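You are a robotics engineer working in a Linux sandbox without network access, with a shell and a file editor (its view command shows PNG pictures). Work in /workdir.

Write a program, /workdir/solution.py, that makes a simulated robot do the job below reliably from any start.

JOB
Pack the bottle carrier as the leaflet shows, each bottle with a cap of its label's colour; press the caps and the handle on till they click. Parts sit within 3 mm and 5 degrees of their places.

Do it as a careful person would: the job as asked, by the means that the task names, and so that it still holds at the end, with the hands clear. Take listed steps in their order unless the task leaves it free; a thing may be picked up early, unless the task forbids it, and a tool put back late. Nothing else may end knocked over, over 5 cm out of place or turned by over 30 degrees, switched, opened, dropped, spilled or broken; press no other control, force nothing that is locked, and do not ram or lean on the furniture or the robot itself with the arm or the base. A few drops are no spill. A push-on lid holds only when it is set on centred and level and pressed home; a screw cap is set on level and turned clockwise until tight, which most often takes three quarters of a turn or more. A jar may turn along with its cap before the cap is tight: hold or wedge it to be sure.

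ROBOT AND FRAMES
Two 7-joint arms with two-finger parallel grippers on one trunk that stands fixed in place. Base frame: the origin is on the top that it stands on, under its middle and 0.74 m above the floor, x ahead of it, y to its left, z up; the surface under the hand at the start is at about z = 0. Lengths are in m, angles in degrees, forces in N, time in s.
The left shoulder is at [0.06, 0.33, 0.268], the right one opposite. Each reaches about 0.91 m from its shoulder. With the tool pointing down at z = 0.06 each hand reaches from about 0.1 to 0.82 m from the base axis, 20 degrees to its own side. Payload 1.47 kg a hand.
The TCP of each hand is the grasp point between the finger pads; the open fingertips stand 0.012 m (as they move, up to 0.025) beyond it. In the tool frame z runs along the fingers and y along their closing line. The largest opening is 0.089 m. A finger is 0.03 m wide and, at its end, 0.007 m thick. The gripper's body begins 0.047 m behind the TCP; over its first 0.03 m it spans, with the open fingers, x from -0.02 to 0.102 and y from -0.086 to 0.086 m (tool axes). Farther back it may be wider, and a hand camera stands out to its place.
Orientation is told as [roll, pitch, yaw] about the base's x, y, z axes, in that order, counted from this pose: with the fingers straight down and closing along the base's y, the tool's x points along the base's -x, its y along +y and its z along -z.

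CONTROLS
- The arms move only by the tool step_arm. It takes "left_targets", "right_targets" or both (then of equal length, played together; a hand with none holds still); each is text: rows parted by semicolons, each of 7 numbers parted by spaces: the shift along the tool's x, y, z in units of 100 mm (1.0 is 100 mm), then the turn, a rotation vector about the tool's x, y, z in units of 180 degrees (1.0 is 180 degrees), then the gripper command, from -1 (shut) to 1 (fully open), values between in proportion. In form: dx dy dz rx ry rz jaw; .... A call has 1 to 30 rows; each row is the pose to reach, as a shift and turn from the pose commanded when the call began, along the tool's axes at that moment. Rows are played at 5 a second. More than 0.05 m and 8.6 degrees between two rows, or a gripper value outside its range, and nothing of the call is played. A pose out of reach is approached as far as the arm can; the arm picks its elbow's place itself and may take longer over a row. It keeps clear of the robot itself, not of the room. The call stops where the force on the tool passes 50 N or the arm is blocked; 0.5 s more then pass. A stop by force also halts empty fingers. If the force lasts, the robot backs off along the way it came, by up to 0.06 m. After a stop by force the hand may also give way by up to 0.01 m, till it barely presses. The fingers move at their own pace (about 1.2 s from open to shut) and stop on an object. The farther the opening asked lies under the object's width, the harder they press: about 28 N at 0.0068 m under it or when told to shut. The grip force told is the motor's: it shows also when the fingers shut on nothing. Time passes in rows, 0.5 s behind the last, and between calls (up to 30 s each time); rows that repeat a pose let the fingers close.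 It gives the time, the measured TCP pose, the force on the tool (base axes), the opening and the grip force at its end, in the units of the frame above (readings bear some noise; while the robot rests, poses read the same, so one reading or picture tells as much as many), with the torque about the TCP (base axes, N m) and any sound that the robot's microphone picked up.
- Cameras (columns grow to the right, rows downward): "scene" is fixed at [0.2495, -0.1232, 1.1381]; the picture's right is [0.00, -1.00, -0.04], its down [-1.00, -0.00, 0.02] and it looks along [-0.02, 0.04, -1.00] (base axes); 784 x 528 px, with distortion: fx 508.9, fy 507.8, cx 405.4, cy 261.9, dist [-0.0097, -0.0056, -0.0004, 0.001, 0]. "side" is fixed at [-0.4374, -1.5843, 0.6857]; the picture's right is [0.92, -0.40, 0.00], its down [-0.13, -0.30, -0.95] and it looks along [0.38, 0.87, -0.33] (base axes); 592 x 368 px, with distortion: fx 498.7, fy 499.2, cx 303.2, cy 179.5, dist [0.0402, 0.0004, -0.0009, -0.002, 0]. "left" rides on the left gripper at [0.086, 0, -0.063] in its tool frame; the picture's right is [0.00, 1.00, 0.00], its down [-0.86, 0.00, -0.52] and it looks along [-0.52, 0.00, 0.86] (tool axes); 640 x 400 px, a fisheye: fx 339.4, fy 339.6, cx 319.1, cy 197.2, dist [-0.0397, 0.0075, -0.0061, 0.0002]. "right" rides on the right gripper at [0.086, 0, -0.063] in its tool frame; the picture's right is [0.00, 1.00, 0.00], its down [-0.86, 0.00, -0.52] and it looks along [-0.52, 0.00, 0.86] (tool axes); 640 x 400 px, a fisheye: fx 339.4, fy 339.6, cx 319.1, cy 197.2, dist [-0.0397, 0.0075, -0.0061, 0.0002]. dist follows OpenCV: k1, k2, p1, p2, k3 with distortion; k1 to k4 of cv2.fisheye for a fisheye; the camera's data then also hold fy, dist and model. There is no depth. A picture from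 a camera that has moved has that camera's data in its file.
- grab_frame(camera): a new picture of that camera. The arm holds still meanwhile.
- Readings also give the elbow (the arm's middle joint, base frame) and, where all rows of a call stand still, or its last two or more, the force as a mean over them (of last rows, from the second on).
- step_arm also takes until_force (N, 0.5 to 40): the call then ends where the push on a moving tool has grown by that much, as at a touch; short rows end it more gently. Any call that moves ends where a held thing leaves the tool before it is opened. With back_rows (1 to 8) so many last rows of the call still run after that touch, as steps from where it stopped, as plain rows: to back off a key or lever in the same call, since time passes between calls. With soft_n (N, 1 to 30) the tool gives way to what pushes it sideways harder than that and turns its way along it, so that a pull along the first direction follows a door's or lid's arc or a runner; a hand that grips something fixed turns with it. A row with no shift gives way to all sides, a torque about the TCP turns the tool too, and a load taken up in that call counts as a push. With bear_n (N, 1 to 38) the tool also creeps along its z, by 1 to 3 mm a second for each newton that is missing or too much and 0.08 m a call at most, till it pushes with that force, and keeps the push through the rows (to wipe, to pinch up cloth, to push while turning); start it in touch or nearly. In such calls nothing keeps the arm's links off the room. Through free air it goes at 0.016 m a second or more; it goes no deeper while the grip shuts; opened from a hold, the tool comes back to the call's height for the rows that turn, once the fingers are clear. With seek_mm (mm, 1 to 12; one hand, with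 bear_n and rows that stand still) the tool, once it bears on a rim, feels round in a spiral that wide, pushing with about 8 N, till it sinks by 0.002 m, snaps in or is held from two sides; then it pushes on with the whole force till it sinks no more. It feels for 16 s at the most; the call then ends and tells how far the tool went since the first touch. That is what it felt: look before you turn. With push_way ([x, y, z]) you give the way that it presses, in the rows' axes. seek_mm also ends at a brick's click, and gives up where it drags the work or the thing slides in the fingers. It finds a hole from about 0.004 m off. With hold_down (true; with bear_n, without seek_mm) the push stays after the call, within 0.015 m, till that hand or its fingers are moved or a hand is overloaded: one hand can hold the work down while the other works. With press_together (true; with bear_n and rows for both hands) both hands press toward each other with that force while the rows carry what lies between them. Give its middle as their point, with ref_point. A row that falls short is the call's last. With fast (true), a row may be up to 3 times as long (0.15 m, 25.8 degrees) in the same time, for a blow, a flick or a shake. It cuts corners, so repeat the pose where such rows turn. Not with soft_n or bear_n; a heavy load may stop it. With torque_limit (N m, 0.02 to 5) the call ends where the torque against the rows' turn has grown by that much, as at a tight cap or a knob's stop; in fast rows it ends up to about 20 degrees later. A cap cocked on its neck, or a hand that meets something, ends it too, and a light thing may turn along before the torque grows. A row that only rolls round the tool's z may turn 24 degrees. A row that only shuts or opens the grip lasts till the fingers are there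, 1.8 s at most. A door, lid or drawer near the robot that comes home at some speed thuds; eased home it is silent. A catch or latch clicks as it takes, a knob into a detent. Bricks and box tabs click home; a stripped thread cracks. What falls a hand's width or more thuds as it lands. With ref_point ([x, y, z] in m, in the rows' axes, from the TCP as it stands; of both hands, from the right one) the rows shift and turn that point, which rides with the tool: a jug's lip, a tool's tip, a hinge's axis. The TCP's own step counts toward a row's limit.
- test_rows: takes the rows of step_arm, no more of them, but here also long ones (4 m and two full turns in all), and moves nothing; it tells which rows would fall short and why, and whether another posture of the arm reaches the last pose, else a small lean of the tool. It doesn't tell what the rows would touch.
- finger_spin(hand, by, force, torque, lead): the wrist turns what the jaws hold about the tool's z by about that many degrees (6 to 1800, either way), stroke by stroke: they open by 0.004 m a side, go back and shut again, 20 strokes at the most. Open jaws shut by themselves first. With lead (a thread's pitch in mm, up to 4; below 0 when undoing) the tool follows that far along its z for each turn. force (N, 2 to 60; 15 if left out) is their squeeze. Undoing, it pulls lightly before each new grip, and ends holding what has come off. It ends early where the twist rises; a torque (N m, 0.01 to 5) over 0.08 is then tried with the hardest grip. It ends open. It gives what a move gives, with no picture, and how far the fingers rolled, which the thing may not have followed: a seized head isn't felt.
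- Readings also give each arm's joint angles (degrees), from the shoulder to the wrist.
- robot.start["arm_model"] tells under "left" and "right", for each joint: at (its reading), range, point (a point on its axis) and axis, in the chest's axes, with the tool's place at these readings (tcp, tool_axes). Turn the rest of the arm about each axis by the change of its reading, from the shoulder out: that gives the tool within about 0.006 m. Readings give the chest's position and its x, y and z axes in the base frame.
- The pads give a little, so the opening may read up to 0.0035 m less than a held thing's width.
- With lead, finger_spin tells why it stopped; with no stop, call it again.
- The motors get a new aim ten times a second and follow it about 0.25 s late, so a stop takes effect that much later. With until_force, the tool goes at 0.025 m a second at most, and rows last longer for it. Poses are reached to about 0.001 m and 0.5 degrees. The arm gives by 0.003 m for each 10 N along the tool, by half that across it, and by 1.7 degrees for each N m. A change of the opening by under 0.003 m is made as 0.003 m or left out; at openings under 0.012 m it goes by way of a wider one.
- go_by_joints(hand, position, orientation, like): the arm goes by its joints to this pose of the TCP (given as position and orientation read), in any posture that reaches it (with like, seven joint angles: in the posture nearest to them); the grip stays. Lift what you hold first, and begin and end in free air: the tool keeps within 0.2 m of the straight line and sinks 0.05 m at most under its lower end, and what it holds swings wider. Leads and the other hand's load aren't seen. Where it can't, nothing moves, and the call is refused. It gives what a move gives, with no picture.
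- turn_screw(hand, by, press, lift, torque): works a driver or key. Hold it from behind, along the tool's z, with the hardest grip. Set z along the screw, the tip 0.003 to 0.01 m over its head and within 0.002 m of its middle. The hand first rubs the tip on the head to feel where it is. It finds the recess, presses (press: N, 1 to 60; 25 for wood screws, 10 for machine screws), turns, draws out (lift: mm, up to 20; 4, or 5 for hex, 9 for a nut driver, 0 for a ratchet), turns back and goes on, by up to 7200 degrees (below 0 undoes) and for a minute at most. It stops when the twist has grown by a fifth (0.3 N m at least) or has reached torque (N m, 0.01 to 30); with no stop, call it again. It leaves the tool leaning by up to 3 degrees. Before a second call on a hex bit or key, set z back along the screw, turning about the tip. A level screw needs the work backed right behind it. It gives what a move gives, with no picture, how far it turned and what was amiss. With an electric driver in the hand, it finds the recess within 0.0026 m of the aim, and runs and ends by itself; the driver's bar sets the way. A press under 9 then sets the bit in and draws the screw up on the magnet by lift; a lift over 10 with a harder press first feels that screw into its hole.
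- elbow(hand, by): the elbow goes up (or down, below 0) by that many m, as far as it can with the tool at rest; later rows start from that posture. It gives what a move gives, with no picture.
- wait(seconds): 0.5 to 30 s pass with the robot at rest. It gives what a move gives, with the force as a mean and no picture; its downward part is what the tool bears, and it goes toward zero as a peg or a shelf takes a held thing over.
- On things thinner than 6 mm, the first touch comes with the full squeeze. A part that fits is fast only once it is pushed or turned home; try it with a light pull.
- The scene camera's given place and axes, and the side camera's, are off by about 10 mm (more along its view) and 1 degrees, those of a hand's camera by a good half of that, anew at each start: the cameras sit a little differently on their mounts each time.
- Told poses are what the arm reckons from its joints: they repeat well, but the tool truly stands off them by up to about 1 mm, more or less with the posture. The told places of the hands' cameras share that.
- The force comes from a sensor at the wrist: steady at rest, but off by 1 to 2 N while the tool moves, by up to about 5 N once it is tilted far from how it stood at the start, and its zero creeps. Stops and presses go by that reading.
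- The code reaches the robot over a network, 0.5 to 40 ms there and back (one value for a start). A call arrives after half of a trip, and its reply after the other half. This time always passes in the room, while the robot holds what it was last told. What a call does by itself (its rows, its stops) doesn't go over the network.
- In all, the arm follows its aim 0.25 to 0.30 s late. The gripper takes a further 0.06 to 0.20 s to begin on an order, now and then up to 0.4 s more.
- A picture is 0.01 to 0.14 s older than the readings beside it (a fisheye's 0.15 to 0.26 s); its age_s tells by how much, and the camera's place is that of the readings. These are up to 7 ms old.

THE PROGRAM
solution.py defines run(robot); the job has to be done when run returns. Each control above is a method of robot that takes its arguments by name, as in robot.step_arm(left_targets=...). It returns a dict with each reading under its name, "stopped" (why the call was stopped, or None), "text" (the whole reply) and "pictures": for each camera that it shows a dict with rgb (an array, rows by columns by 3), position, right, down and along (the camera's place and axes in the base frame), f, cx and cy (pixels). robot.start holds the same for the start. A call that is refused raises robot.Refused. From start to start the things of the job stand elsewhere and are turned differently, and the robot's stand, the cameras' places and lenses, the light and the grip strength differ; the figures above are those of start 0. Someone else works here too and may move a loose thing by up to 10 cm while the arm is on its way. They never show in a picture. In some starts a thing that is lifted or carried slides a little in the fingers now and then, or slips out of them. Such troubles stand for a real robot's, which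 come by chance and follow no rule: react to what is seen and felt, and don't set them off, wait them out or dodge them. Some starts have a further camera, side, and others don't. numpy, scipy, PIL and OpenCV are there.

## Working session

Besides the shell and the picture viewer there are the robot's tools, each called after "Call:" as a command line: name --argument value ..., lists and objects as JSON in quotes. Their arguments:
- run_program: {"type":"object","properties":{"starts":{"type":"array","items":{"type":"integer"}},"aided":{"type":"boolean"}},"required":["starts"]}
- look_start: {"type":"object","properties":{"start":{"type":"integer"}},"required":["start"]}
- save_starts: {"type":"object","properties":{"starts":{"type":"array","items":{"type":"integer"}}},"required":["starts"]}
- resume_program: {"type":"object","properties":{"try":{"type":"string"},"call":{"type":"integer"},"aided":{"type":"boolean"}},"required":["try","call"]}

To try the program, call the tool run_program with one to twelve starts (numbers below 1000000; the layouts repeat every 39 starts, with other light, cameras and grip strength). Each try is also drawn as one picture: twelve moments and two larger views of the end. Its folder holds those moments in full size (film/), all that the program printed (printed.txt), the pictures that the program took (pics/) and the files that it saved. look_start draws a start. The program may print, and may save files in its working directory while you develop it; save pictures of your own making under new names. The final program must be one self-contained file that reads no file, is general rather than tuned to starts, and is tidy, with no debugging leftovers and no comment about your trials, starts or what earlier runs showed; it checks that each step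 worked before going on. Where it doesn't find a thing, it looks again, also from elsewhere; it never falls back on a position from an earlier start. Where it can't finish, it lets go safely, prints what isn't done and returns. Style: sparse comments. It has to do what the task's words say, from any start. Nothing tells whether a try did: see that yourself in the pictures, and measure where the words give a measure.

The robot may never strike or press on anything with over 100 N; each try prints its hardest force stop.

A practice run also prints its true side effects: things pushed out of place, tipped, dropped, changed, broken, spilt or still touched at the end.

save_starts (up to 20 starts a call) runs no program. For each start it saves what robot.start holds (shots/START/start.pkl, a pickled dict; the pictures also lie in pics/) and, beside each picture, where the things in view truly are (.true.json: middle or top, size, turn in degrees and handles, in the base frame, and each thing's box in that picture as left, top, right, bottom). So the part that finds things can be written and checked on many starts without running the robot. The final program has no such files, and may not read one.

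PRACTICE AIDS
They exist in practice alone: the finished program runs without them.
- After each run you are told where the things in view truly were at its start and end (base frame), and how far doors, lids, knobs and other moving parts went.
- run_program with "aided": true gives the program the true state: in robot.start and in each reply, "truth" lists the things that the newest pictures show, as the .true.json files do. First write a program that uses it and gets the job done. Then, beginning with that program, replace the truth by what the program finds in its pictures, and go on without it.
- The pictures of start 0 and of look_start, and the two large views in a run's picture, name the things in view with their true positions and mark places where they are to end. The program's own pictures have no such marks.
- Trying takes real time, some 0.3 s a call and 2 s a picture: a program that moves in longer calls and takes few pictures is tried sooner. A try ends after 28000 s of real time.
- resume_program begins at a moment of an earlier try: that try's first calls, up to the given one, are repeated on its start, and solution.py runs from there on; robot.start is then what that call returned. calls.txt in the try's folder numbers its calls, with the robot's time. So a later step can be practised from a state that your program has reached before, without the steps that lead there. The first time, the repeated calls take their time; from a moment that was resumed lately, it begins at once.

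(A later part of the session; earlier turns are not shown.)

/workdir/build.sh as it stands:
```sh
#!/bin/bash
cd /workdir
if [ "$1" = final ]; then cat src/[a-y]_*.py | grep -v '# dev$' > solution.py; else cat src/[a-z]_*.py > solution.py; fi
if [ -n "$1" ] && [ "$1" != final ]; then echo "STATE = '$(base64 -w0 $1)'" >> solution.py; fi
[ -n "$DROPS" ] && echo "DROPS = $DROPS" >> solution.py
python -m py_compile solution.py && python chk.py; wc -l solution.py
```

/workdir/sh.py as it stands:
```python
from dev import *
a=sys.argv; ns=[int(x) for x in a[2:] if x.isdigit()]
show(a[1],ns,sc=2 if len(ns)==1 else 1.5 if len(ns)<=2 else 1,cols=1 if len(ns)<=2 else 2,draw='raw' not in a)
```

```bash
cd /workdir; grep -vE "elbow|measure carrier|heard snap" runs/059_start97/log.txt | cut -c1-140 | head -50
```

```text
[5 t567 p3] pack green cap
[9 t575 p4] go_over ===== green cap left gcap(417,85) direct [  0.43 -34.51   0.03   4.56  -0.  ]
[13 t584 p5] measure green cap [-0.58  0.33 -0.42  0.    0.   -0.  ]
[16 t588 p5] grip 0 0.024 27.3
[22 t597 p5] grip 0.08 0.0804 0.0
[24 t602 p5] grip 0 0.0 22.8
[24 t602 p5] DEV DROP
[24 t602 p5] !! green cap: the green cap left the fingers
[24 t602 p5] pack green cap
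[25 t602 p5] grip 0 0.0 22.1
[25 t602 p5] !! The green cap fell
[30 t608 p6] see left +gcap^(429,248)
[39 t621 p7] go_over ===== green cap left gcap(192,-79) direct [  0.43 -72.1    0.03  56.96   0.  ]
[43 t630 p8] measure green cap [-0.32  0.71 -0.16  0.   -0.   -0.  ]
[46 t634 p8] grip 0 0.024 28.2
[51 t640 p9] check_load 0.5 [ 0.02  0.02 29.87 -0.   -0.   -0.  ] 0.024
[51 t640 p9] measure bottle [ 2.69 -0.66 -0.25  0.    0.01 -0.  ]
[55 t644 p10] check_load 0.48 [ 0.01  0.01 29.85  0.   -0.    0.  ] 0.024
[55 t644 p10] measure bottle [ 2.79 -0.62 -0.44  0.    0.01  0.  ]
[55 t644 p10] go_to_seat [  0.31 -47.19   0.18 -27.39   0.  ]
[59 t650 p10]    push 0.0 at [0.67 0.59 1.32] rot [ 0.   -0.1  -0.06] F [-0.19  0.05  1.  ] M [-0.05 -0.03 -0.  ]
[61 t653 p10] grip 0.032 0.0321 0.0
[65 t657 p10] grip 0 0.0 23.0
[68 t665 p10]    height 2.1
[68 t665 p10] pack green cap
[78 t674 p12] see left ~gcap^(449,230)28
[83 t681 p13] go_over ===== handle left han(402,322) INDIRECT [  0.35  -5.92   0.03 -79.83   0.  ]
[88 t691 p14] measure handle [ 0.27  0.02  0.74  0.   -0.03  0.05]
[91 t695 p14] grip 0 0.024 27.7
[96 t702 p15] check_load 0.9 [-28.94  -0.07  27.72   0.04   0.23  -0.07] 0.024
[99 t714 p15] grip 0.039 0.0387 0.0
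[100 t716 p15] set_down han(325,420) [ 0.31 19.8   0.23 10.14 -0.23]
[107 t741 p16] see left ~bcap^(415,-25)19
[110 t746 p16] go_over ===== green cap left gcap^(451,231) INDIRECT [  0.39 -14.57   0.03  58.63  30.  ]
[116 t758 p16] grip 0 0.0267 28.6
[122 t772 p17] check_load 0.37 [ -0.36  13.5   18.24 -52.18 -90.94 -90.94] 0.0267
[122 t772 p17] see left ~bcap(422,-11)20
[125 t784 p17] grip 0.04200000000000001 0.042 0.1
[126 t786 p17] set_down gcap^(453,203) [  0.42 -15.66   0.23 -44.34  30.3 ]
[133 t799 p18] go_over ===== green cap left gcap^(455,202) INDIRECT [  0.43 -15.1    0.03  51.56 -30.  ]
[139 t812 p18] grip 0 0.024 28.6
[145 t823 p19] check_load 0.54 [-16.88   0.5   28.56  -0.02 -60.2    0.03] 0.024
[148 t835 p19] grip 0.039 0.0393 0.1
[149 t836 p19] set_down gcap(500,210) [  0.44 -14.65   0.23 -15.32  60.2 ]
[153 t842 p20] go_over ===== green cap left gcap(502,211) direct [  0.46 -15.09   0.03   0.1   -0.  ]
[157 t852 p21] measure green cap [-0.56  0.2  -0.14 -0.    0.    0.  ]
[160 t855 p21] grip 0 0.0237 28.0
[167 t862 p22] check_load 0.51 [-1.07  0.01 30.05 -0.01 -0.1  -0.  ] 0.0237
[167 t862 p22] measure bottle [-0.09 -0.14 -0.01  0.   -0.    0.  ]
[171 t866 p23] check_load 0.37 [-1.07  0.   30.2  -0.01 -0.1  -0.  ] 0.0237
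```

```bash
cd /workdir; ./build.sh | tail -1; rm -rf src_060; cp -r src src_060; (OMP_NUM_THREADS=1 nohup nice python mf.py 72 230 > mf2.out 2>&1 &)
```

```text
2373 solution.py
```

Call:
run_program --starts '[98,99,100,101,102,103,104,105,106,107,108,109]'

```text
start 98: the program ran to its end; ended at 972 s after 655 calls; force stops 0; side effects: none; picture: runs/060_start98/film.png
truly, at the start (base frame, m): wooden bottle carrier middle [0.201, -0.178, 0.089], turned -172.0 degrees; long divider middle [0.346, -0.479, 0.038], turned -113.0 degrees; short divider middle [0.273, -0.447, 0.038], turned -113.0 degrees; short divider middle [0.31, -0.463, 0.038], turned -113.0 degrees; oil bottle middle [0.358, -0.264, 0.063], turned 118.0 degrees; oil bottle middle [0.37, -0.09, 0.063], turned -84.0 degrees; vinegar bottle middle [0.3, -0.065, 0.063], turned -129.0 degrees; vinegar bottle middle [0.425, 0.027, 0.063], turned 135.0 degrees; must bottle middle [0.363, -0.186, 0.063], turned -178.0 degrees; must bottle middle [0.165, 0.117, 0.063], turned -143.0 degrees; green bottle cap middle [0.182, -0.344, 0.014], turned -56.0 degrees; green bottle cap middle [0.353, -0.579, 0.014], turned -118.0 degrees; red bottle cap middle [0.259, -0.364, 0.014], turned 115.0 degrees; red bottle cap middle [0.337, -0.627, 0.014], turned 96.0 degrees; blue bottle cap middle [0.145, -0.411, 0.014], turned 142.0 degrees; blue bottle cap middle [0.195, -0.479, 0.014], turned 75.0 degrees
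truly, at the end (base frame, m): wooden bottle carrier middle [0.201, -0.176, 0.089], turned -172.0 degrees; long divider middle [0.201, -0.176, 0.038], turned -172.0 degrees; short divider middle [0.257, -0.476, 0.036], turned -113.0 degrees; short divider middle [0.225, -0.173, 0.038], turned 98.0 degrees; oil bottle middle [0.358, -0.264, 0.063], turned 118.0 degrees; oil bottle middle [0.37, -0.09, 0.063], turned -84.0 degrees; vinegar bottle middle [0.3, -0.065, 0.063], turned -129.0 degrees; vinegar bottle middle [0.425, 0.027, 0.063], turned 135.0 degrees; must bottle middle [0.363, -0.186, 0.063], turned -178.0 degrees; must bottle middle [0.165, 0.117, 0.063], turned -143.0 degrees; green bottle cap middle [0.182, -0.344, 0.014], turned -56.0 degrees; green bottle cap middle [0.353, -0.579, 0.014], turned -118.0 degrees; red bottle cap middle [0.259, -0.364, 0.014], turned 115.0 degrees; red bottle cap middle [0.337, -0.627, 0.014], turned 96.0 degrees; blue bottle cap middle [0.145, -0.411, 0.014], turned 142.0 degrees; blue bottle cap middle [0.195, -0.479, 0.014], turned 75.0 degrees
short divider: the right arm stopped in row 5 (right hand): the held thing left the tool; the commanded pose is now the measured o
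The short divider fell
short divider: no short divider was found
short divider: no short divider was found
Stopped: dev limit
Not done: short divider, green bottle, green bottle, red bottle, red bottle, blue bottle, blue bottle, green cap, green cap, red c

start 99: the program ran to its end; ended at 1030 s after 632 calls; force stops 0; side effects: none; picture: runs/060_start99/film.png
truly, at the start (base frame, m): wooden bottle carrier middle [0.287, -0.103, 0.089], turned -97.0 degrees; long divider middle [0.365, -0.417, 0.038], turned -90.0 degrees; short divider middle [0.285, -0.417, 0.038], turned -90.0 degrees; short divider middle [0.325, -0.417, 0.038], turned -90.0 degrees; oil bottle middle [0.345, 0.039, 0.063], turned -178.0 degrees; oil bottle middle [0.186, 0.057, 0.063], turned 164.0 degrees; vinegar bottle middle [0.277, 0.141, 0.063], turned 124.0 degrees; vinegar bottle middle [0.132, -0.055, 0.063], turned 93.0 degrees; must bottle middle [0.119, 0.169, 0.063], turned -74.0 degrees; must bottle middle [0.227, 0.255, 0.063], turned 107.0 degrees; green bottle cap middle [0.393, -0.116, 0.014], turned 177.0 degrees; green bottle cap middle [0.191, -0.102, 0.014], turned -100.0 degrees; red bottle cap middle [0.369, -0.537, 0.014], turned 88.0 degrees; red bottle cap middle [0.188, -0.53, 0.014], turned 137.0 degrees; blue bottle cap middle [0.211, -0.419, 0.014], turned -166.0 degrees; blue bottle cap middle [0.25, -0.348, 0.014], turned -155.0 degrees
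truly, at the end (base frame, m): wooden bottle carrier middle [0.289, -0.102, 0.089], turned -97.0 degrees; long divider middle [0.289, -0.102, 0.038], turned 83.0 degrees; short divider middle [0.292, -0.078, 0.038], turned -7.0 degrees; short divider middle [0.286, -0.126, 0.038], turned -7.0 degrees; oil bottle middle [0.271, -0.051, 0.071], turned -169.0 degrees; oil bottle middle [0.32, -0.056, 0.071], turned -141.0 degrees; vinegar bottle middle [0.314, -0.104, 0.071], turned 56.0 degrees; vinegar bottle middle [0.266, -0.098, 0.071], turned 117.0 degrees; must bottle middle [0.308, -0.153, 0.071], turned 39.0 degrees; must bottle middle [0.26, -0.148, 0.071], turned 86.0 degrees; green bottle cap middle [0.271, -0.051, 0.124], turned 111.0 degrees; green bottle cap middle [0.32, -0.056, 0.124], turned -152.0 degrees; red bottle cap middle [0.266, -0.098, 0.124], turned 156.0 degrees; red bottle cap middle [0.314, -0.104, 0.124], turned -125.0 degrees; blue bottle cap middle [0.308, -0.153, 0.124], turned -68.0 degrees; blue bottle cap middle [0.26, -0.148, 0.124], turned -87.0 degrees
The carrier is packed.

start 100: the program ran to its end; ended at 950 s after 608 calls; force stops 0; side effects: none; picture: runs/060_start100/film.png
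truly, at the start (base frame, m): wooden bottle carrier middle [0.268, -0.185, 0.089], turned -88.0 degrees; long divider middle [0.357, -0.386, 0.038], turned -98.0 degrees; short divider middle [0.278, -0.376, 0.038], turned -98.0 degrees; short divider middle [0.317, -0.381, 0.038], turned -98.0 degrees; oil bottle middle [0.344, 0.121, 0.063], turned -167.0 degrees; oil bottle middle [0.109, -0.008, 0.063], turned 116.0 degrees; vinegar bottle middle [0.306, 0.008, 0.063], turned 176.0 degrees; vinegar bottle middle [0.372, 0.028, 0.063], turned -12.0 degrees; must bottle middle [0.077, -0.186, 0.063], turned -160.0 degrees; must bottle middle [0.039, 0.095, 0.063], turned -63.0 degrees; green bottle cap middle [0.176, -0.683, 0.014], turned 51.0 degrees; green bottle cap middle [0.14, -0.42, 0.014], turned 54.0 degrees; red bottle cap middle [0.189, -0.461, 0.014], turned -163.0 degrees; red bottle cap middle [0.266, -0.539, 0.014], turned 40.0 degrees; blue bottle cap middle [0.201, -0.36, 0.014], turned 152.0 degrees; blue bottle cap middle [0.435, -0.309, 0.014], turned -171.0 degrees
truly, at the end (base frame, m): wooden bottle carrier middle [0.271, -0.184, 0.089], turned -88.0 degrees; long divider middle [0.271, -0.184, 0.038], turned -88.0 degrees; short divider middle [0.271, -0.209, 0.038], turned 2.0 degrees; short divider middle [0.27, -0.16, 0.038], turned 2.0 degrees; oil bottle middle [0.245, -0.136, 0.071], turned -165.0 degrees; oil bottle middle [0.294, -0.134, 0.071], turned -137.0 degrees; vinegar bottle middle [0.295, -0.182, 0.071], turned 118.0 degrees; vinegar bottle middle [0.247, -0.184, 0.071], turned 50.0 degrees; must bottle middle [0.247, -0.233, 0.071], turned -144.0 degrees; must bottle middle [0.296, -0.233, 0.071], turned 179.0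 degrees; green bottle cap middle [0.245, -0.136, 0.124], turned 158.0 degrees; green bottle cap middle [0.294, -0.134, 0.124], turned 73.0 degrees; red bottle cap middle [0.295, -0.182, 0.124], turned -70.0 degrees; red bottle cap middle [0.247, -0.184, 0.124], turned 131.0 degrees; blue bottle cap middle [0.296, -0.233, 0.124], turned -115.0 degrees; blue bottle cap middle [0.247, -0.233, 0.124], turned -154.0 degrees
The carrier is packed.

start 101: the program ran to its end; ended at 1246 s after 773 calls; force stops 0; side effects: none; picture: runs/060_start101/film.png
truly, at the start (base frame, m): wooden bottle carrier middle [0.343, 0.117, 0.089], turned -35.0 degrees; long divider middle [0.411, -0.08, 0.038], turned -96.0 degrees; short divider middle [0.332, -0.072, 0.038], turned -96.0 degrees; short divider middle [0.371, -0.076, 0.038], turned -96.0 degrees; oil bottle middle [0.473, 0.38, 0.063], turned -161.0 degrees; oil bottle middle [0.34, 0.267, 0.063], turned 106.0 degrees; vinegar bottle middle [0.46, 0.28, 0.063], turned -162.0 degrees; vinegar bottle middle [0.306, 0.374, 0.063], turned 77.0 degrees; must bottle middle [0.166, 0.538, 0.063], turned 135.0 degrees; must bottle middle [0.18, 0.191, 0.063], turned 78.0 degrees; green bottle cap middle [0.226, -0.014, 0.014], turned -176.0 degrees; green bottle cap middle [0.288, -0.258, 0.014], turned -13.0 degrees; red bottle cap middle [0.284, -0.018, 0.014], turned 170.0 degrees; red bottle cap middle [0.113, 0.115, 0.014], turned -90.0 degrees; blue bottle cap middle [0.17, 0.286, 0.014], turned -116.0 degrees; blue bottle cap middle [0.513, -0.16, 0.014], turned 170.0 degrees
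truly, at the end (base frame, m): wooden bottle carrier middle [0.345, 0.118, 0.089], turned -36.0 degrees; long divider middle [0.345, 0.118, 0.038], turned -36.0 degrees; short divider middle [0.325, 0.132, 0.038], turned -126.0 degrees; short divider middle [0.364, 0.104, 0.038], turned -126.0 degrees; oil bottle middle [0.32, 0.166, 0.071], turned -153.0 degrees; oil bottle middle [0.29, 0.127, 0.071], turned 56.0 degrees; vinegar bottle middle [0.331, 0.098, 0.071], turned 147.0 degrees; vinegar bottle middle [0.359, 0.138, 0.071], turned -97.0 degrees; must bottle middle [0.37, 0.07, 0.071], turned 55.0 degrees; must bottle middle [0.4, 0.11, 0.071], turned 72.0 degrees; green bottle cap middle [0.29, 0.127, 0.124], turned -150.0 degrees; green bottle cap middle [0.32, 0.166, 0.124], turned -9.0 degrees; red bottle cap middle [0.331, 0.098, 0.124], turned -136.0 degrees; red bottle cap middle [0.359, 0.138, 0.124], turned -35.0 degrees; blue bottle cap middle [0.4, 0.11, 0.124], turned 148.0 degrees; blue bottle cap middle [0.37, 0.07, 0.124], turned 166.0 degrees
red bottle: the left arm stopped in row 5 (left hand): the held thing left the tool; the commanded pose is now the measured one
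The red bottle fell
green cap: the green cap is not where it was
The carrier is packed.

start 102: the program ran to its end; ended at 954 s after 614 calls; force stops 0; side effects: none; picture: runs/060_start102/film.png
truly, at the start (base frame, m): wooden bottle carrier middle [0.304, 0.076, 0.089], turned 171.0 degrees; long divider middle [0.426, -0.206, 0.038], turned -92.0 degrees; short divider middle [0.346, -0.204, 0.038], turned -92.0 degrees; short divider middle [0.386, -0.205, 0.038], turned -92.0 degrees; oil bottle middle [0.266, 0.291, 0.063], turned 101.0 degrees; oil bottle middle [0.18, 0.29, 0.063], turned -171.0 degrees; vinegar bottle middle [0.395, 0.464, 0.063], turned -79.0 degrees; vinegar bottle middle [0.244, -0.089, 0.063], turned -77.0 degrees; must bottle middle [0.494, 0.327, 0.063], turned 4.0 degrees; must bottle middle [0.158, 0.068, 0.063], turned -134.0 degrees; green bottle cap middle [0.186, -0.179, 0.014], turned -95.0 degrees; green bottle cap middle [0.302, -0.132, 0.014], turned 136.0 degrees; red bottle cap middle [0.39, -0.045, 0.014], turned -158.0 degrees; red bottle cap middle [0.136, -0.25, 0.014], turned -62.0 degrees; blue bottle cap middle [0.246, -0.161, 0.014], turned -173.0 degrees; blue bottle cap middle [0.478, -0.271, 0.014], turned -77.0 degrees
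truly, at the end (base frame, m): wooden bottle carrier middle [0.305, 0.077, 0.089], turned 171.0 degrees; long divider middle [0.305, 0.077, 0.038], turned 171.0 degrees; short divider middle [0.281, 0.081, 0.038], turned -99.0 degrees; short divider middle [0.329, 0.073, 0.038], turned -99.0 degrees; oil bottle middle [0.253, 0.061, 0.071], turned 77.0 degrees; oil bottle middle [0.261, 0.109, 0.071], turned -149.0 degrees; vinegar bottle middle [0.309, 0.101, 0.071], turned -148.0 degrees; vinegar bottle middle [0.301, 0.053, 0.071], turned -41.0 degrees; must bottle middle [0.349, 0.045, 0.071], turned 25.0 degrees; must bottle middle [0.358, 0.093, 0.071], turned -22.0 degrees; green bottle cap middle [0.261, 0.109, 0.124], turned -92.0 degrees; green bottle cap middle [0.253, 0.061, 0.124], turned 127.0 degrees; red bottle cap middle [0.301, 0.053, 0.124], turned 178.0 degrees; red bottle cap middle [0.309, 0.101, 0.124], turned -102.0 degrees; blue bottle cap middle [0.358, 0.093, 0.124], turned 153.0 degrees; blue bottle cap middle [0.349, 0.045, 0.124], turned -57.0 degrees
The carrier is packed.

start 103: the program ran to its end; ended at 1036 s after 674 calls; force stops 0; side effects: none; picture: runs/060_start103/film.png
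truly, at the start (base frame, m): wooden bottle carrier middle [0.287, 0.025, 0.089], turned 179.0 degrees; long divider middle [0.373, -0.127, 0.038], turned -92.0 degrees; short divider middle [0.293, -0.125, 0.038], turned -92.0 degrees; short divider middle [0.333, -0.126, 0.038], turned -92.0 degrees; oil bottle middle [0.26, 0.259, 0.063], turned -51.0 degrees; oil bottle middle [0.27, 0.503, 0.063], turned 38.0 degrees; vinegar bottle middle [0.261, 0.184, 0.063], turned -129.0 degrees; vinegar bottle middle [0.132, 0.132, 0.063], turned -58.0 degrees; must bottle middle [0.059, 0.223, 0.063], turned 85.0 degrees; must bottle middle [0.374, 0.407, 0.063], turned 9.0 degrees; green bottle cap middle [0.068, -0.143, 0.014], turned -14.0 degrees; green bottle cap middle [0.106, -0.191, 0.014], turned 121.0 degrees; red bottle cap middle [0.457, -0.171, 0.014], turned 155.0 degrees; red bottle cap middle [0.304, -0.233, 0.014], turned 46.0 degrees; blue bottle cap middle [0.168, -0.339, 0.014], turned -80.0 degrees; blue bottle cap middle [0.203, -0.204, 0.014], turned -42.0 degrees
truly, at the end (base frame, m): wooden bottle carrier middle [0.288, 0.025, 0.089], turned 179.0 degrees; long divider middle [0.288, 0.025, 0.038], turned 179.0 degrees; short divider middle [0.313, 0.025, 0.038], turned -91.0 degrees; short divider middle [0.264, 0.026, 0.038], turned -91.0 degrees; oil bottle middle [0.337, 0.0, 0.071], turned -20.0 degrees; oil bottle middle [0.337, 0.049, 0.071], turned -39.0 degrees; vinegar bottle middle [0.29, 0.05, 0.071], turned -85.0 degrees; vinegar bottle middle [0.287, 0.0, 0.071], turned -59.0 degrees; must bottle middle [0.24, 0.002, 0.071], turned 156.0 degrees; must bottle middle [0.241, 0.05, 0.071], turned 23.0 degrees; green bottle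 cap middle [0.337, 0.049, 0.124], turned 45.0 degrees; green bottle cap middle [0.337, 0.0, 0.124], turned 86.0 degrees; red bottle cap middle [0.287, 0.0, 0.124], turned -161.0 degrees; red bottle cap middle [0.29, 0.05, 0.124], turned 84.0 degrees; blue bottle cap middle [0.239, 0.002, 0.124], turned -110.0 degrees; blue bottle cap middle [0.241, 0.05, 0.124], turned -43.0 degrees
The carrier is packed.

start 104: the program ran to its end; ended at 973 s after 619 calls; force stops 0; side effects: none; picture: runs/060_start104/film.png
truly, at the start (base frame, m): wooden bottle carrier middle [0.244, -0.293, 0.089], turned 94.0 degrees; long divider middle [0.426, -0.634, 0.038], turned -119.0 degrees; short divider middle [0.356, -0.596, 0.038], turned -119.0 degrees; short divider middle [0.391, -0.615, 0.038], turned -119.0 degrees; oil bottle middle [0.141, -0.217, 0.063], turned 86.0 degrees; oil bottle middle [0.26, -0.076, 0.063], turned 39.0 degrees; vinegar bottle middle [0.195, 0.007, 0.063], turned 26.0 degrees; vinegar bottle middle [0.059, -0.206, 0.063], turned -169.0 degrees; must bottle middle [0.423, -0.218, 0.063], turned -11.0 degrees; must bottle middle [0.06, -0.097, 0.063], turned 72.0 degrees; green bottle cap middle [0.236, -0.629, 0.014], turned 125.0 degrees; green bottle cap middle [0.258, -0.44, 0.014], turned 98.0 degrees; red bottle cap middle [0.391, -0.447, 0.014], turned 144.0 degrees; red bottle cap middle [0.19, -0.478, 0.014], turned -25.0 degrees; blue bottle cap middle [0.084, -0.546, 0.014], turned -82.0 degrees; blue bottle cap middle [0.157, -0.526, 0.014], turned 177.0 degrees
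truly, at the end (base frame, m): wooden bottle carrier middle [0.247, -0.293, 0.089], turned 95.0 degrees; long divider middle [0.247, -0.293, 0.038], turned -85.0 degrees; short divider middle [0.245, -0.268, 0.038], turned 5.0 degrees; short divider middle [0.249, -0.317, 0.038], turned 5.0 degrees; oil bottle middle [0.268, -0.242, 0.071], turned 1.0 degrees; oil bottle middle [0.217, -0.247, 0.071], turned 59.0 degrees; vinegar bottle middle [0.223, -0.295, 0.071], turned -28.0 degrees; vinegar bottle middle [0.271, -0.29, 0.071], turned 135.0 degrees; must bottle middle [0.228, -0.344, 0.071], turned -81.0 degrees; must bottle middle [0.275, -0.34, 0.071], turned 33.0 degrees; green bottle cap middle [0.217, -0.247, 0.124], turned -140.0 degrees; green bottle cap middle [0.268, -0.242, 0.124], turned 120.0 degrees; red bottle cap middle [0.223, -0.295, 0.124], turned 165.0 degrees; red bottle cap middle [0.271, -0.29, 0.124], turned 25.0 degrees; blue bottle cap middle [0.275, -0.34, 0.124], turned 57.0 degrees; blue bottle cap middle [0.228, -0.344, 0.124], turned -163.0 degrees
handle: the handle did not go in
The carrier is packed.

start 105: the program ran to its end; ended at 1026 s after 643 calls; force stops 0; side effects: none; picture: runs/060_start105/film.png
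truly, at the start (base frame, m): wooden bottle carrier middle [0.286, -0.002, 0.089], turned -91.0 degrees; long divider middle [0.377, -0.314, 0.038], turned -82.0 degrees; short divider middle [0.297, -0.325, 0.038], turned -82.0 degrees; short divider middle [0.337, -0.319, 0.038], turned -82.0 degrees; oil bottle middle [0.448, -0.003, 0.063], turned -83.0 degrees; oil bottle middle [0.28, 0.306, 0.063], turned -33.0 degrees; vinegar bottle middle [0.171, 0.25, 0.063], turned 121.0 degrees; vinegar bottle middle [0.39, -0.184, 0.063], turned 91.0 degrees; must bottle middle [0.513, 0.278, 0.063], turned -103.0 degrees; must bottle middle [0.402, -0.083, 0.063], turned -97.0 degrees; green bottle cap middle [0.227, -0.148, 0.014], turned 30.0 degrees; green bottle cap middle [0.184, -0.335, 0.014], turned 105.0 degrees; red bottle cap middle [0.298, -0.435, 0.014], turned -83.0 degrees; red bottle cap middle [0.228, -0.201, 0.014], turned -21.0 degrees; blue bottle cap middle [0.444, -0.285, 0.014], turned 115.0 degrees; blue bottle cap middle [0.14, -0.067, 0.014], turned 165.0 degrees
truly, at the end (base frame, m): wooden bottle carrier middle [0.288, -0.002, 0.089], turned -91.0 degrees; long divider middle [0.288, -0.002, 0.038], turned 89.0 degrees; short divider middle [0.287, -0.027, 0.038], turned -1.0 degrees; short divider middle [0.288, 0.022, 0.038], turned -1.0 degrees; oil bottle middle [0.264, 0.046, 0.071], turned -67.0 degrees; oil bottle middle [0.313, 0.046, 0.071], turned -80.0 degrees; vinegar bottle middle [0.312, -0.004, 0.071], turned 105.0 degrees; vinegar bottle middle [0.264, -0.002, 0.071], turned 164.0 degrees; must bottle middle [0.311, -0.052, 0.071], turned 152.0 degrees; must bottle middle [0.263, -0.051, 0.071], turned -112.0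 degrees; green bottle cap middle [0.264, 0.046, 0.124], turned -16.0 degrees; green bottle cap middle [0.313, 0.046, 0.124], turned 104.0 degrees; red bottle cap middle [0.264, -0.002, 0.124], turned 6.0 degrees; red bottle cap middle [0.312, -0.004, 0.124], turned -6.0 degrees; blue bottle cap middle [0.311, -0.052, 0.124], turned -171.0 degrees; blue bottle cap middle [0.263, -0.051, 0.124], turned 164.0 degrees
The carrier is packed.

start 106: the program ran to its end; ended at 1025 s after 646 calls; force stops 0; side effects: none; picture: runs/060_start106/film.png
truly, at the start (base frame, m): wooden bottle carrier middle [0.338, 0.089, 0.089], turned 80.0 degrees; long divider middle [0.362, -0.114, 0.038], turned -123.0 degrees; short divider middle [0.295, -0.071, 0.038], turned -123.0 degrees; short divider middle [0.329, -0.093, 0.038], turned -123.0 degrees; oil bottle middle [0.451, 0.36, 0.063], turned -122.0 degrees; oil bottle middle [0.292, 0.511, 0.063], turned -28.0 degrees; vinegar bottle middle [0.167, 0.478, 0.063], turned 14.0 degrees; vinegar bottle middle [0.164, 0.269, 0.063], turned -122.0 degrees; must bottle middle [0.302, 0.586, 0.063], turned 99.0 degrees; must bottle middle [0.388, 0.234, 0.063], turned 83.0 degrees; green bottle cap middle [0.079, -0.029, 0.014], turned 174.0 degrees; green bottle cap middle [0.299, 0.236, 0.014], turned 153.0 degrees; red bottle cap middle [0.154, 0.158, 0.014], turned 35.0 degrees; red bottle cap middle [0.165, 0.209, 0.014], turned 84.0 degrees; blue bottle cap middle [0.246, -0.24, 0.014], turned -102.0 degrees; blue bottle cap middle [0.153, -0.1, 0.014], turned -16.0 degrees
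truly, at the end (base frame, m): wooden bottle carrier middle [0.34, 0.091, 0.089], turned 80.0 degrees; long divider middle [0.34, 0.092, 0.038], turned -100.0 degrees; short divider middle [0.336, 0.067, 0.038], turned -10.0 degrees; short divider middle [0.345, 0.115, 0.038], turned 170.0 degrees; oil bottle middle [0.326, 0.143, 0.071], turned -87.0 degrees; oil bottle middle [0.373, 0.135, 0.071], turned -128.0 degrees; vinegar bottle middle [0.315, 0.095, 0.071], turned -169.0 degrees; vinegar bottle middle [0.365, 0.086, 0.071], turned -146.0 degrees; must bottle middle [0.307, 0.048, 0.071], turned -14.0 degrees; must bottle middle [0.356, 0.038, 0.071], turned -78.0 degrees; green bottle cap middle [0.373, 0.135, 0.124], turned 134.0 degrees; green bottle cap middle [0.326, 0.143, 0.124], turned 12.0 degrees; red bottle cap middle [0.315, 0.095, 0.124], turned 40.0 degrees; red bottle cap middle [0.365, 0.086, 0.124], turned 79.0 degrees; blue bottle cap middle [0.356, 0.038, 0.124], turned -83.0 degrees; blue bottle cap middle [0.307, 0.048, 0.124], turned -29.0 degrees
short divider: the right arm stopped in row 5 (right hand): the held thing left the tool; the commanded pose is now the measured o
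The short divider fell
The carrier is packed.

start 107: the program ran to its end; ended at 1214 s after 772 calls; force stops 0; side effects: none; picture: runs/060_start107/film.png
truly, at the start (base frame, m): wooden bottle carrier middle [0.291, -0.041, 0.089], turned -90.0 degrees; long divider middle [0.398, -0.298, 0.038], turned -69.0 degrees; short divider middle [0.324, -0.327, 0.038], turned -69.0 degrees; short divider middle [0.361, -0.312, 0.038], turned -69.0 degrees; oil bottle middle [0.116, -0.05, 0.063], turned 139.0 degrees; oil bottle middle [0.137, 0.228, 0.063], turned -128.0 degrees; vinegar bottle middle [0.344, 0.392, 0.063], turned 35.0 degrees; vinegar bottle middle [0.193, 0.121, 0.063], turned -94.0 degrees; must bottle middle [0.217, 0.26, 0.063], turned 27.0 degrees; must bottle middle [0.327, 0.104, 0.063], turned -174.0 degrees; green bottle cap middle [0.453, -0.406, 0.014], turned 114.0 degrees; green bottle cap middle [0.305, -0.225, 0.014], turned -85.0 degrees; red bottle cap middle [0.167, -0.273, 0.014], turned -69.0 degrees; red bottle cap middle [0.213, -0.334, 0.014], turned 176.0 degrees; blue bottle cap middle [0.42, -0.027, 0.014], turned -59.0 degrees; blue bottle cap middle [0.24, -0.409, 0.014], turned 178.0 degrees
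truly, at the end (base frame, m): wooden bottle carrier middle [0.293, -0.039, 0.089], turned -90.0 degrees; long divider middle [0.293, -0.039, 0.038], turned 90.0 degrees; short divider middle [0.293, -0.015, 0.038], turned 0.0 degrees; short divider middle [0.292, -0.064, 0.038], turned -1.0 degrees; oil bottle middle [0.268, 0.011, 0.071], turned 124.0 degrees; oil bottle middle [0.318, 0.009, 0.071], turned -174.0 degrees; vinegar bottle middle [0.316, -0.04, 0.071], turned -26.0 degrees; vinegar bottle middle [0.269, -0.039, 0.071], turned -141.0 degrees; must bottle middle [0.317, -0.088, 0.071], turned -49.0 degrees; must bottle middle [0.268, -0.088, 0.071], turned 82.0 degrees; green bottle cap middle [0.318, 0.009, 0.124], turned -146.0 degrees; green bottle cap middle [0.268, 0.011, 0.124], turned -102.0 degrees; red bottle cap middle [0.316, -0.04, 0.124], turned -40.0 degrees; red bottle cap middle [0.269, -0.039, 0.124], turned -166.0 degrees; blue bottle cap middle [0.268, -0.088, 0.124], turned -15.0 degrees; blue bottle cap middle [0.317, -0.088, 0.124], turned -100.0 degrees
short divider: the right arm stopped in row 5 (right hand): the held thing left the tool; the commanded pose is now the measured o
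The short divider fell
The carrier is packed.

start 108: the program ran to its end; ended at 967 s after 606 calls; force stops 0; side effects: none; picture: runs/060_start108/film.png
truly, at the start (base frame, m): wooden bottle carrier middle [0.231, -0.035, 0.089], turned -54.0 degrees; long divider middle [0.481, -0.141, 0.038], turned -88.0 degrees; short divider middle [0.401, -0.144, 0.038], turned -88.0 degrees; short divider middle [0.441, -0.142, 0.038], turned -88.0 degrees; oil bottle middle [0.311, 0.149, 0.063], turned -139.0 degrees; oil bottle middle [0.461, 0.351, 0.063], turned 4.0 degrees; vinegar bottle middle [0.3, 0.484, 0.063], turned 169.0 degrees; vinegar bottle middle [0.136, 0.142, 0.063], turned -111.0 degrees; must bottle middle [0.19, 0.354, 0.063], turned 28.0 degrees; must bottle middle [0.407, 0.441, 0.063], turned 92.0 degrees; green bottle cap middle [0.33, -0.201, 0.014], turned 43.0 degrees; green bottle cap middle [0.501, -0.253, 0.014], turned 137.0 degrees; red bottle cap middle [0.258, -0.268, 0.014], turned 74.0 degrees; red bottle cap middle [0.056, -0.141, 0.014], turned 11.0 degrees; blue bottle cap middle [0.473, 0.052, 0.014], turned 144.0 degrees; blue bottle cap middle [0.396, -0.011, 0.014], turned -169.0 degrees
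truly, at the end (base frame, m): wooden bottle carrier middle [0.234, -0.031, 0.089], turned -54.0 degrees; long divider middle [0.234, -0.031, 0.038], turned -54.0 degrees; short divider middle [0.219, -0.011, 0.038], turned -144.0 degrees; short divider middle [0.248, -0.05, 0.038], turned -144.0 degrees; oil bottle middle [0.186, -0.006, 0.071], turned -103.0 degrees; oil bottle middle [0.224, 0.023, 0.071], turned -38.0 degrees; vinegar bottle middle [0.214, -0.047, 0.071], turned 71.0 degrees; vinegar bottle middle [0.254, -0.016, 0.071], turned -14.0 degrees; must bottle middle [0.282, -0.056, 0.071], turned -56.0 degrees; must bottle middle [0.243, -0.084, 0.071], turned 39.0 degrees; green bottle cap middle [0.186, -0.006, 0.124], turned 35.0 degrees; green bottle cap middle [0.224, 0.023, 0.124], turned 122.0 degrees; red bottle cap middle [0.214, -0.047, 0.124], turned 140.0 degrees; red bottle cap middle [0.254, -0.016, 0.124], turned -12.0 degrees; blue bottle cap middle [0.282, -0.056, 0.124], turned 172.0 degrees; blue bottle cap middle [0.243, -0.084, 0.124], turned -102.0 degrees
The carrier is packed.

start 109: the program ran to its end; ended at 1020 s after 636 calls; force stops 0; side effects: none; picture: runs/060_start109/film.png
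truly, at the start (base frame, m): wooden bottle carrier middle [0.295, 0.1, 0.089], turned -90.0 degrees; long divider middle [0.349, -0.121, 0.038], turned -57.0 degrees; short divider middle [0.282, -0.165, 0.038], turned -57.0 degrees; short divider middle [0.316, -0.143, 0.038], turned -57.0 degrees; oil bottle middle [0.137, 0.195, 0.063], turned 89.0 degrees; oil bottle middle [0.374, 0.379, 0.063], turned -81.0 degrees; vinegar bottle middle [0.299, 0.413, 0.063], turned -125.0 degrees; vinegar bottle middle [0.188, 0.309, 0.063], turned -86.0 degrees; must bottle middle [0.14, 0.511, 0.063], turned -124.0 degrees; must bottle middle [0.139, 0.076, 0.063], turned 27.0 degrees; green bottle cap middle [0.451, -0.249, 0.014], turned -106.0 degrees; green bottle cap middle [0.061, -0.084, 0.014], turned 137.0 degrees; red bottle cap middle [0.203, -0.19, 0.014], turned -104.0 degrees; red bottle cap middle [0.108, -0.208, 0.014], turned -172.0 degrees; blue bottle cap middle [0.424, -0.015, 0.014], turned 153.0 degrees; blue bottle cap middle [0.268, -0.038, 0.014], turned -116.0 degrees
truly, at the end (base frame, m): wooden bottle carrier middle [0.297, 0.099, 0.089], turned -90.0 degrees; long divider middle [0.297, 0.099, 0.038], turned -90.0 degrees; short divider middle [0.297, 0.075, 0.038], turned 0.0 degrees; short divider middle [0.297, 0.124, 0.038], turned 0.0 degrees; oil bottle middle [0.322, 0.148, 0.071], turned 102.0 degrees; oil bottle middle [0.273, 0.148, 0.071], turned 141.0 degrees; vinegar bottle middle [0.273, 0.099, 0.071], turned 112.0 degrees; vinegar bottle middle [0.321, 0.099, 0.071], turned -119.0 degrees; must bottle middle [0.322, 0.05, 0.071], turned 69.0 degrees; must bottle middle [0.272, 0.052, 0.071], turned 41.0 degrees; green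 bottle cap middle [0.273, 0.148, 0.124], turned -36.0 degrees; green bottle cap middle [0.322, 0.148, 0.124], turned 64.0 degrees; red bottle cap middle [0.273, 0.099, 0.124], turned -103.0 degrees; red bottle cap middle [0.321, 0.099, 0.124], turned 123.0 degrees; blue bottle cap middle [0.272, 0.052, 0.124], turned -163.0 degrees; blue bottle cap middle [0.322, 0.05, 0.124], turned 9.0 degrees
The carrier is packed.
```

```bash
cd /workdir; grep -vE "elbow|measure carrier|heard snap|peck|rim " runs/060_start98/log.txt | awk '/held thing/{f=1} f' | cut -c1-130 | head -14; wc -l mf2.out; grep -v " ok a" mf2.out | cut -c1-130; cat src/e_find.py
```

```text
[139 t212 p20] !! short divider: the right arm stopped in row 5 (right hand): the held thing left the tool; the commanded pose is 
[139 t212 p20] pack short divider
[140 t213 p20] grip 0 0.0 22.8
[140 t213 p20] !! The short divider fell
[144 t218 p21] slot ('short', -0.04) True
[144 t218 p21] see right +rac(308,-462) -rac(309,-462)
[148 t227 p22] slot ('short', -0.04) False
[148 t227 p22] see right +rac(308,-463) -rac(308,-462)
[154 t236 p23] slot ('short', -0.04) True
[154 t236 p23] see right +rac(308,-462) -rac(308,-463)
[156 t242 p23] go_over ===== short divider right sho(308,-462) direct [  0.29 -33.92   0.07 -79.05 -20.  ]
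[160 t250 p24] measure short divider [-0.78  0.2  -0.1   0.   -0.    0.18]
[163 t254 p24] grip 0 0.0048 26.3
[163 t254 p24] slot ('short', 0.0) False
158 mf2.out
75 L36 s2 short divider t2 (0.18,-0.21) gap 12 FAIL no hand can take the short divider a2 66s r-20* r0* r-20*
99 L21 s6 red bottle t1 (0.09,-0.06) gap 5 FAIL no hand can take the red bottle a2 11s r-10*
115 L37 s10 green cap t1 (0.18,0.02) gap 5 FAIL no hand can take the green cap a2 20s 
127 L10 s0 long divider t2 (0.91,0.15) gap 46 FAIL no hand can take the long divider a2 4s l30*
150 L33 s0 long divider t2 (0.28,0.60) gap 18 FAIL no hand can take the long divider a2 4s 
214 L19 s0 long divider t2 (0.41,-0.09) gap 9 FAIL the long divider could not be taken in a way that suits its seat a2 14s r45* r9


# ---------------------------------------------------------------- finding things

SEARCH = {  # kind: grid in m, turn that brings it back to itself, step of turn, height of its colour
    "leaflet": (0.025, 360, 10, 0.0), "carrier": (0.014, 180, 12, 0.04), "rack": (0.01, 360, 12, 0.04),
    "handle": (0.008, 180, 6, 0.012), "bottle": (0.005, 0, 0, 0.068), "cap": (0.005, 0, 0, 0.017),
    "long": (0.008, 180, 10, 0.03), "short": (0.008, 180, 10, 0.03)}
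AGAINST = {"wood": {"table": 1}, "green": {"table": 0.4}, "red": {"table": 1}, "blue": {"table": 1},
           "paper": {"table": 1, "wood": 1}, "ink": {"table": 1, "paper": 0.5}, "black": {"table": 1}}


def evidence_of(shot, skin):
    return shot.looks[skin] - sum(k * shot.looks[other] for other, k in AGAINST[skin].items())


def agreement(shot, thing, poses):
    """For each pose, how well the picture has the thing's colours there: from -1 to 1."""
    C, scores = (inv(shot.camera) @ poses).astype(np.float32), []
    for skin, (P, N) in thing.samples.items():
        evidence, parts = evidence_of(shot, skin), []
        for chunk in np.array_split(C, 1 + len(C) * len(P) // 300000):
            back = chunk[:, :3, :3].transpose(0, 2, 1)
            X = P @ back + chunk[:, None, :3, 3]
            weight = np.maximum(-((N @ back) * unit(X)).sum(-1), 0)
            uv = shot.pixel(X)
            value = sample(evidence, uv) * (shot.inside(uv) & (X[..., 2] > 0))
            parts.append((weight * value).sum(1) / (weight.sum(1) + 1e-12))
        scores.append(np.concatenate(parts))
    return np.mean(scores, 0)


def sight_of(shot, thing, others):
    """The share of a thing that should be in plain view; of that, how much shows bare table and how much its colours."""
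    C, rows, match = thing.seen_from(shot), [], []
    for skin, (P, N) in thing.samples.items():
        X = apply(C, P)
        area, uv = np.maximum(-(N @ C[:3, :3].T * unit(X)).sum(1), 0), shot.pixel(X)
        seen = shot.inside(uv) & (X[:, 2] > 0) & (area > 0)
        seen[seen] = ~in_the_way(shot, [o for o in others if o is not thing], X[seen])
        bare = seen.copy()
        bare[seen] = ~in_the_way(shot, thing.contents, X[seen])
        rows.append((area.sum(), area[seen].sum(), area[bare].sum(), area[bare] @ sample(shot.looks["table"], uv[bare])))
        if bare.any():
            match.append(area[bare] @ sample(evidence_of(shot, skin), uv[bare]) / area[bare].sum())
    whole, seen, bare, table = np.sum(rows, 0) + 1e-12
    return seen / whole, table / bare, np.mean(match) if match else 0.0


def on_table(spots, rest):
    """Poses for rows of x, y and yaw."""
    T = np.tile(np.eye(4), (len(spots), 1, 1))
    c, s = np.cos(np.radians(spots[:, 2])), np.sin(np.radians(spots[:, 2]))
    T[:, 0, 0], T[:, 0, 1], T[:, 1, 0], T[:, 1, 1], T[:, :2, 3] = c, -s, s, c, spots[:, :2]
    return T @ rest


def best_spots(shot, thing, seeds, count):
    """The poses near the seeds, resting as the thing does, that suit the picture best; each with its agreement."""
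    (grid, period, step, _), rest = SEARCH[thing.kind], thing.T
    if abs(rest[2, 2]) < 0.1:
        period, step = 360, step or 15
    cells = np.unique(np.round(seeds[:, :2] / grid), axis=0) * grid
    if not len(cells):
        return []
    yaws = np.arange(0, period, step) if period else np.zeros(1)
    spots = np.c_[np.repeat(cells, len(yaws), 0), np.tile(yaws, len(cells))]
    score, picked = agreement(shot, thing, on_table(spots, rest)), []
    while len(picked) < count and score.max() > 0.15:
        picked.append(spots[score.argmax()])
        turned = np.abs((spots[:, 2] - picked[-1][2] + period / 2) % max(period, 1) - period / 2)
        score[(np.linalg.norm(spots[:, :2] - picked[-1][:2], axis=1) < 4 * grid) & (turned <= 3 * step)] = -1
    if not picked:
        return []
    spots, around = np.array(picked), np.array(list(itertools.product((0, -1, 1), repeat=3)))
    for size in (0.6, 0.4, 0.3, 0.15):
        trial = spots[:, None] + around * (grid, grid, step) * size
        score = agreement(shot, thing, on_table(trial.reshape(-1, 3), rest)).reshape(len(spots), -1)
        spots = trial[np.arange(len(spots)), score.argmax(1)]
    return sorted(zip(score.max(1), on_table(spots, rest)), key=lambda found: -found[0])


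@functools.lru_cache(4)
def table_in(shot):
    """A test for whether spots lie on the part of the table that the picture shows."""
    top = cv2.morphologyEx((shot.looks["table"] > 0.7).astype(np.uint8), cv2.MORPH_OPEN, np.ones((7, 7)))
    v, u = np.nonzero(top[::4, ::4])
    P = shot.on_plane(4.0 * np.c_[u, v], 0.0)[:, :2]
    P = P[np.hypot(*P.T) < 1.3]
    if len(P) < 20:
        return lambda Q: np.zeros(len(Q), bool)
    hull = cv2.convexHull(np.float32(P))[:, 0]
    out = unit(np.roll(hull, -1, 0) - hull)[:, ::-1] * (1, -1)
    return lambda Q: (Q[:, :2] @ out.T < (hull * out).sum(1)).all(1) & (np.hypot(Q[:, 0], Q[:, 1]) < 1.1)


def resting(thing, side=0.01, degrees=5.0, up=0.0, lean=0.0):
    """Lets a fit move a thing over the table, and no more than is given off it."""
    thing.place.expect((side, side, up, lean, lean, degrees), pose(R=thing.T[:3, :3].T))
    return thing.place


def open_end_up(shot, cap):
    """A cap's inside is much darker than the table round it; its closed end is not."""
    middle = apply(cap.T, (0, 0, HEIGHT["cap"] / 2)) * (1, 1, 0)
    top, table = (np.median(sample(shot.image, shot.project(middle + P)).max(1))
                  for P in (0.004 * circle(8) + HEIGHT["cap"] * EZ, 0.03 * circle(16)))
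    return top < table * {"green": 0.6, "red": 1.0, "blue": 0.9}[cap.colour]


def notches_show(shot, divider):
    """Whether there is less wood where a divider should have its notches than in its other half."""
    notches = np.array([(x, 0, z) for x in (both(CELL_Y) if divider.kind == "long" else [0]) for z in (0.01, 0.015, 0.02)])
    upper, lower = (sample(shot.image, shot.project(apply(divider.T, notches * (1, 1, s) + 0.03 * EZ))).mean(0) @ CHANNEL["wood"]
                    for s in (1, -1))
    return (upper < lower) == (divider.kind == "long")


def settle(shot, thing, others):
    """Fits a thing that rests on the table; gives its merit, how well the picture bears it out, from 0 to 1."""
    size = shot.f[0] * SEARCH[thing.kind][0] / np.linalg.norm(thing.seen_from(shot)[:3, 3])
    reaches = (int(np.clip(size, 5, 14)), 4, 2)
    share, length = fit([(shot, thing, others)], [resting(thing)], reaches)[0]
    seen, _, match = sight_of(shot, thing, others)
    plain = share > 0.3 and length > 12 and seen > (0.3 if length > 90 and not thing.colour else 0.6)
    thing.merit = share * match * plain
    if thing.kind == "cap" and thing.tipped != 1 and open_end_up(shot, thing) != (thing.tipped == 2):
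        thing.merit /= 2
    if thing.kind in HALF and thing.tipped == 2 and not notches_show(shot, thing):
        thing.merit /= 2
    return thing.merit


def overlaps(thing, others):
    P = apply(thing.T, np.r_[thing.cloud[::3], [part.mid for part in thing.parts]])
    return any(clearance(o.parts, o.T, P) < -0.004 for o in others if not o.hand)


def clearance(parts, T, cloud):
    """How far these solids, at the pose T, stay from the points."""
    P = apply(inv(T), cloud)
    lo, hi = np.min([p.mid - p.half for p in parts], 0), np.max([p.mid + p.half for p in parts], 0)
    P = P[((P > lo - 0.03) & (P < hi + 0.03)).all(1)]
    return min(p.distance(P).min() for p in parts) if len(P) else 0.03


def seeds_for(shot, model, height, others, near):
    """Spots on the table where the model's colour shows and no known thing accounts for it."""
    v, u = np.nonzero(shot.looks["table" if model.kind == "leaflet" else model.colour or "wood"][::2, ::2] > 0.6)
    uv = 2.0 * np.c_[u, v]
    seeds = shot.on_plane(uv[shot.inside(uv, 25 if model.kind == "cap" else 0)], height)
    seeds = seeds[np.unique(np.round(seeds[:, :2] / SEARCH[model.kind][0] * 2), axis=0, return_index=True)[1]]
    seeds = seeds[table_in(shot)(seeds) & (np.linalg.norm(seeds - near[0], axis=1) < near[1])]
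    seeds = seeds[~in_the_way(shot, others, 9 * apply(inv(shot.camera), seeds))]
    return (seeds[:, None] + 0.014 * np.r_[circle(6), [0 * EZ]]).reshape(-1, 3) if model.kind == "bottle" else seeds


def from_above(shot, P):
    """Whether the camera looks steeply enough at these points to tell what stands there from what lies."""
    return unit(shot.camera[:3, 3] - P)[..., 2] > 0.75


def find(shot, model, others, near, most=1, fallen=False, least=0.27):
    """Things like the model in a picture, within near (a point and a distance); others are known things."""
    tried, found = [], []
    for k, rest in enumerate(rests_of(model.kind)[:None if fallen else 1]):
        if model.kind in HALF and k == 1:  # too thin to land on its end
            continue
        height = apply(rest.T, model.cloud)[:, 2].mean() if k else SEARCH[model.kind][3]
        seeds = seeds_for(shot, model, height, others, near)
        seeds = seeds[from_above(shot, seeds)] if k else seeds
        for score, T in best_spots(shot, model.at(rest.T), seeds, 3 + 2 * most):
            thing = model.at(T)
            if score > 0.25 and not overlaps(thing, others):
                beside = [t for t in tried if t.merit > 0.4 and not overlaps(thing, [t])]
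                if settle(shot, thing, others + beside) > least and table_in(shot)(thing.T[None, :3, 3])[0]:
                    tried.append(thing)
    for thing in sorted(tried, key=lambda t: -t.merit):
        if len(found) < most and not overlaps(thing, found):
            found.append(thing)
    return found
```

```bash
cd /workdir; python sh.py 60.98 21 22 23 24; grep -vE "elbow|measure carrier|heard snap|peck|rim " runs/060_start98/log.txt | awk '/held thing/{f=1} f' | cut -c1-130 | sed -n 15,50p; grep -n "slot\|fell\|see " runs/060_start106/log.txt runs/060_start107/log.txt | grep -A4 fell | cut -c1-150
```

```text
[170 t268 p25]    end -0.8
[174 t276 p26] go_to_seat [  0.25  49.14   0.16  49.11 -20.1 ]
[187 t291 p26]    level 0.0 at [-0.25  0.11 54.44] rot [ 0.05 -0.11  0.11] F [ 0.08 -0.11 -0.2 ] M [-0.01 -0.01 -0.02]
[188 t295 p26]    down 1.2 at [-0.53  0.38  4.85] rot [0.05 0.09 0.11] F [ 0.04  0.3  -0.1 ] M [-0.02  0.01  0.03]
[189 t296 p26] grip 0.013000000000000001 0.0128 0.1
[193 t301 p26] grip 0 0.0 22.4
[196 t310 p26]    height 2.4
[196 t310 p26] pack short divider
[203 t318 p27] see right ~rac(329,-470)22
[210 t329 p28] slot ('short', -0.04) False
[210 t329 p28] slot ('long', 0.04) True
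[210 t329 p28] see right +rac(329,-470) -rac(329,-470)
[215 t338 p29] see None +rac(318,-461)
[261 t401 p33] see right ~rac(307,-462)11
[274 t417 p35] slot ('long', 0.04) False
[274 t417 p35] see right +rac(307,-461) -rac(307,-462)
[386 t582 p43]    test_rows left hand would fall short: row 25, 26, 27, 28, 29, 30 (row 25: the arm would meet the other arm; shor
[427 t649 p45] !! short divider: no short divider was found
[427 t649 p45] pack short divider
[428 t649 p45]    test_rows right hand would fall short: row 6, 7, 8, 9 (row 6: the arm would meet the other arm; short by 0.043 m
[429 t649 p45]    test_rows right hand would fall short: row 7, 8, 9, 10 (row 7: the arm would meet the other arm; short by 0.038 
[430 t649 p45]    test_rows right hand would fall short: row 5, 6, 7, 8, 9, 10 (row 5: the arm would meet the other arm; short by 
[431 t649 p45]    test_rows right hand would fall short: row 7, 8, 9 (row 7: the arm would meet the other arm; short by 0.021 m an
[432 t649 p45]    test_rows right hand would fall short: row 5, 6, 7, 8, 9 (row 5: the arm would meet the other arm; short by 0.00
[480 t717 p50] slot ('long', 0.04) True
[480 t717 p50] see right +rac(307,-461) -rac(306,-462)
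[493 t733 p52] slot ('long', 0.04) False
[493 t733 p52] see right +rac(306,-461) -rac(307,-461)
[605 t896 p60]    test_rows left hand would fall short: row 24, 25, 26, 27, 28, 29, 30 (row 24: the arm would meet the other arm; 
[646 t963 p62] !! short divider: no short divider was found
[646 t963 p62] !! Stopped: dev limit
[647 t963 p62]    test_rows right hand would fall short: row 6, 7, 8, 9, 10, 11 (row 6: the arm would meet the other arm; short by
[648 t963 p62]    test_rows right hand would fall short: row 6, 7, 8, 9, 10, 11, 12 (row 6: the arm would meet the other arm; shor
[649 t963 p62]    test_rows right hand would fall short: row 5, 6, 7, 8, 9, 10, 11 (row 5: the arm would meet the other arm; short
[650 t963 p62]    test_rows right hand would fall short: row 7, 8, 9, 10, 11, 12 (row 7: the arm would meet the other arm; short b
[651 t963 p62]    test_rows right hand would fall short: row 5, 6, 7, 8, 9, 10, 11 (row 5: the arm would meet the other arm; short
runs/060_start106/log.txt:40:[128 t179 p21] !! The short divider fell
runs/060_start106/log.txt:41:[132 t181 p22] slot ('short', 0.0) True
runs/060_start106/log.txt:42:[132 t181 p22] see right +rac(329,-92) -rac(328,-93)
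runs/060_start106/log.txt:43:[136 t186 p23] see right ~bcap^(140,-105)19
runs/060_start106/log.txt:47:[143 t200 p24] slot ('short', 0.0) False
--
runs/060_start107/log.txt:56:[172 t260 p24] !! The short divider fell
runs/060_start107/log.txt:57:[176 t264 p25] slot ('short', -0.04) True
runs/060_start107/log.txt:58:[176 t264 p25] slot ('short', 0.0) True
runs/060_start107/log.txt:59:[176 t264 p25] see right +rac(360,-313) -rac(360,-313) ~rcap^(152,-271)20
runs/060_start107/log.txt:60:[180 t272 p26] slot ('short', -0.04) False
```

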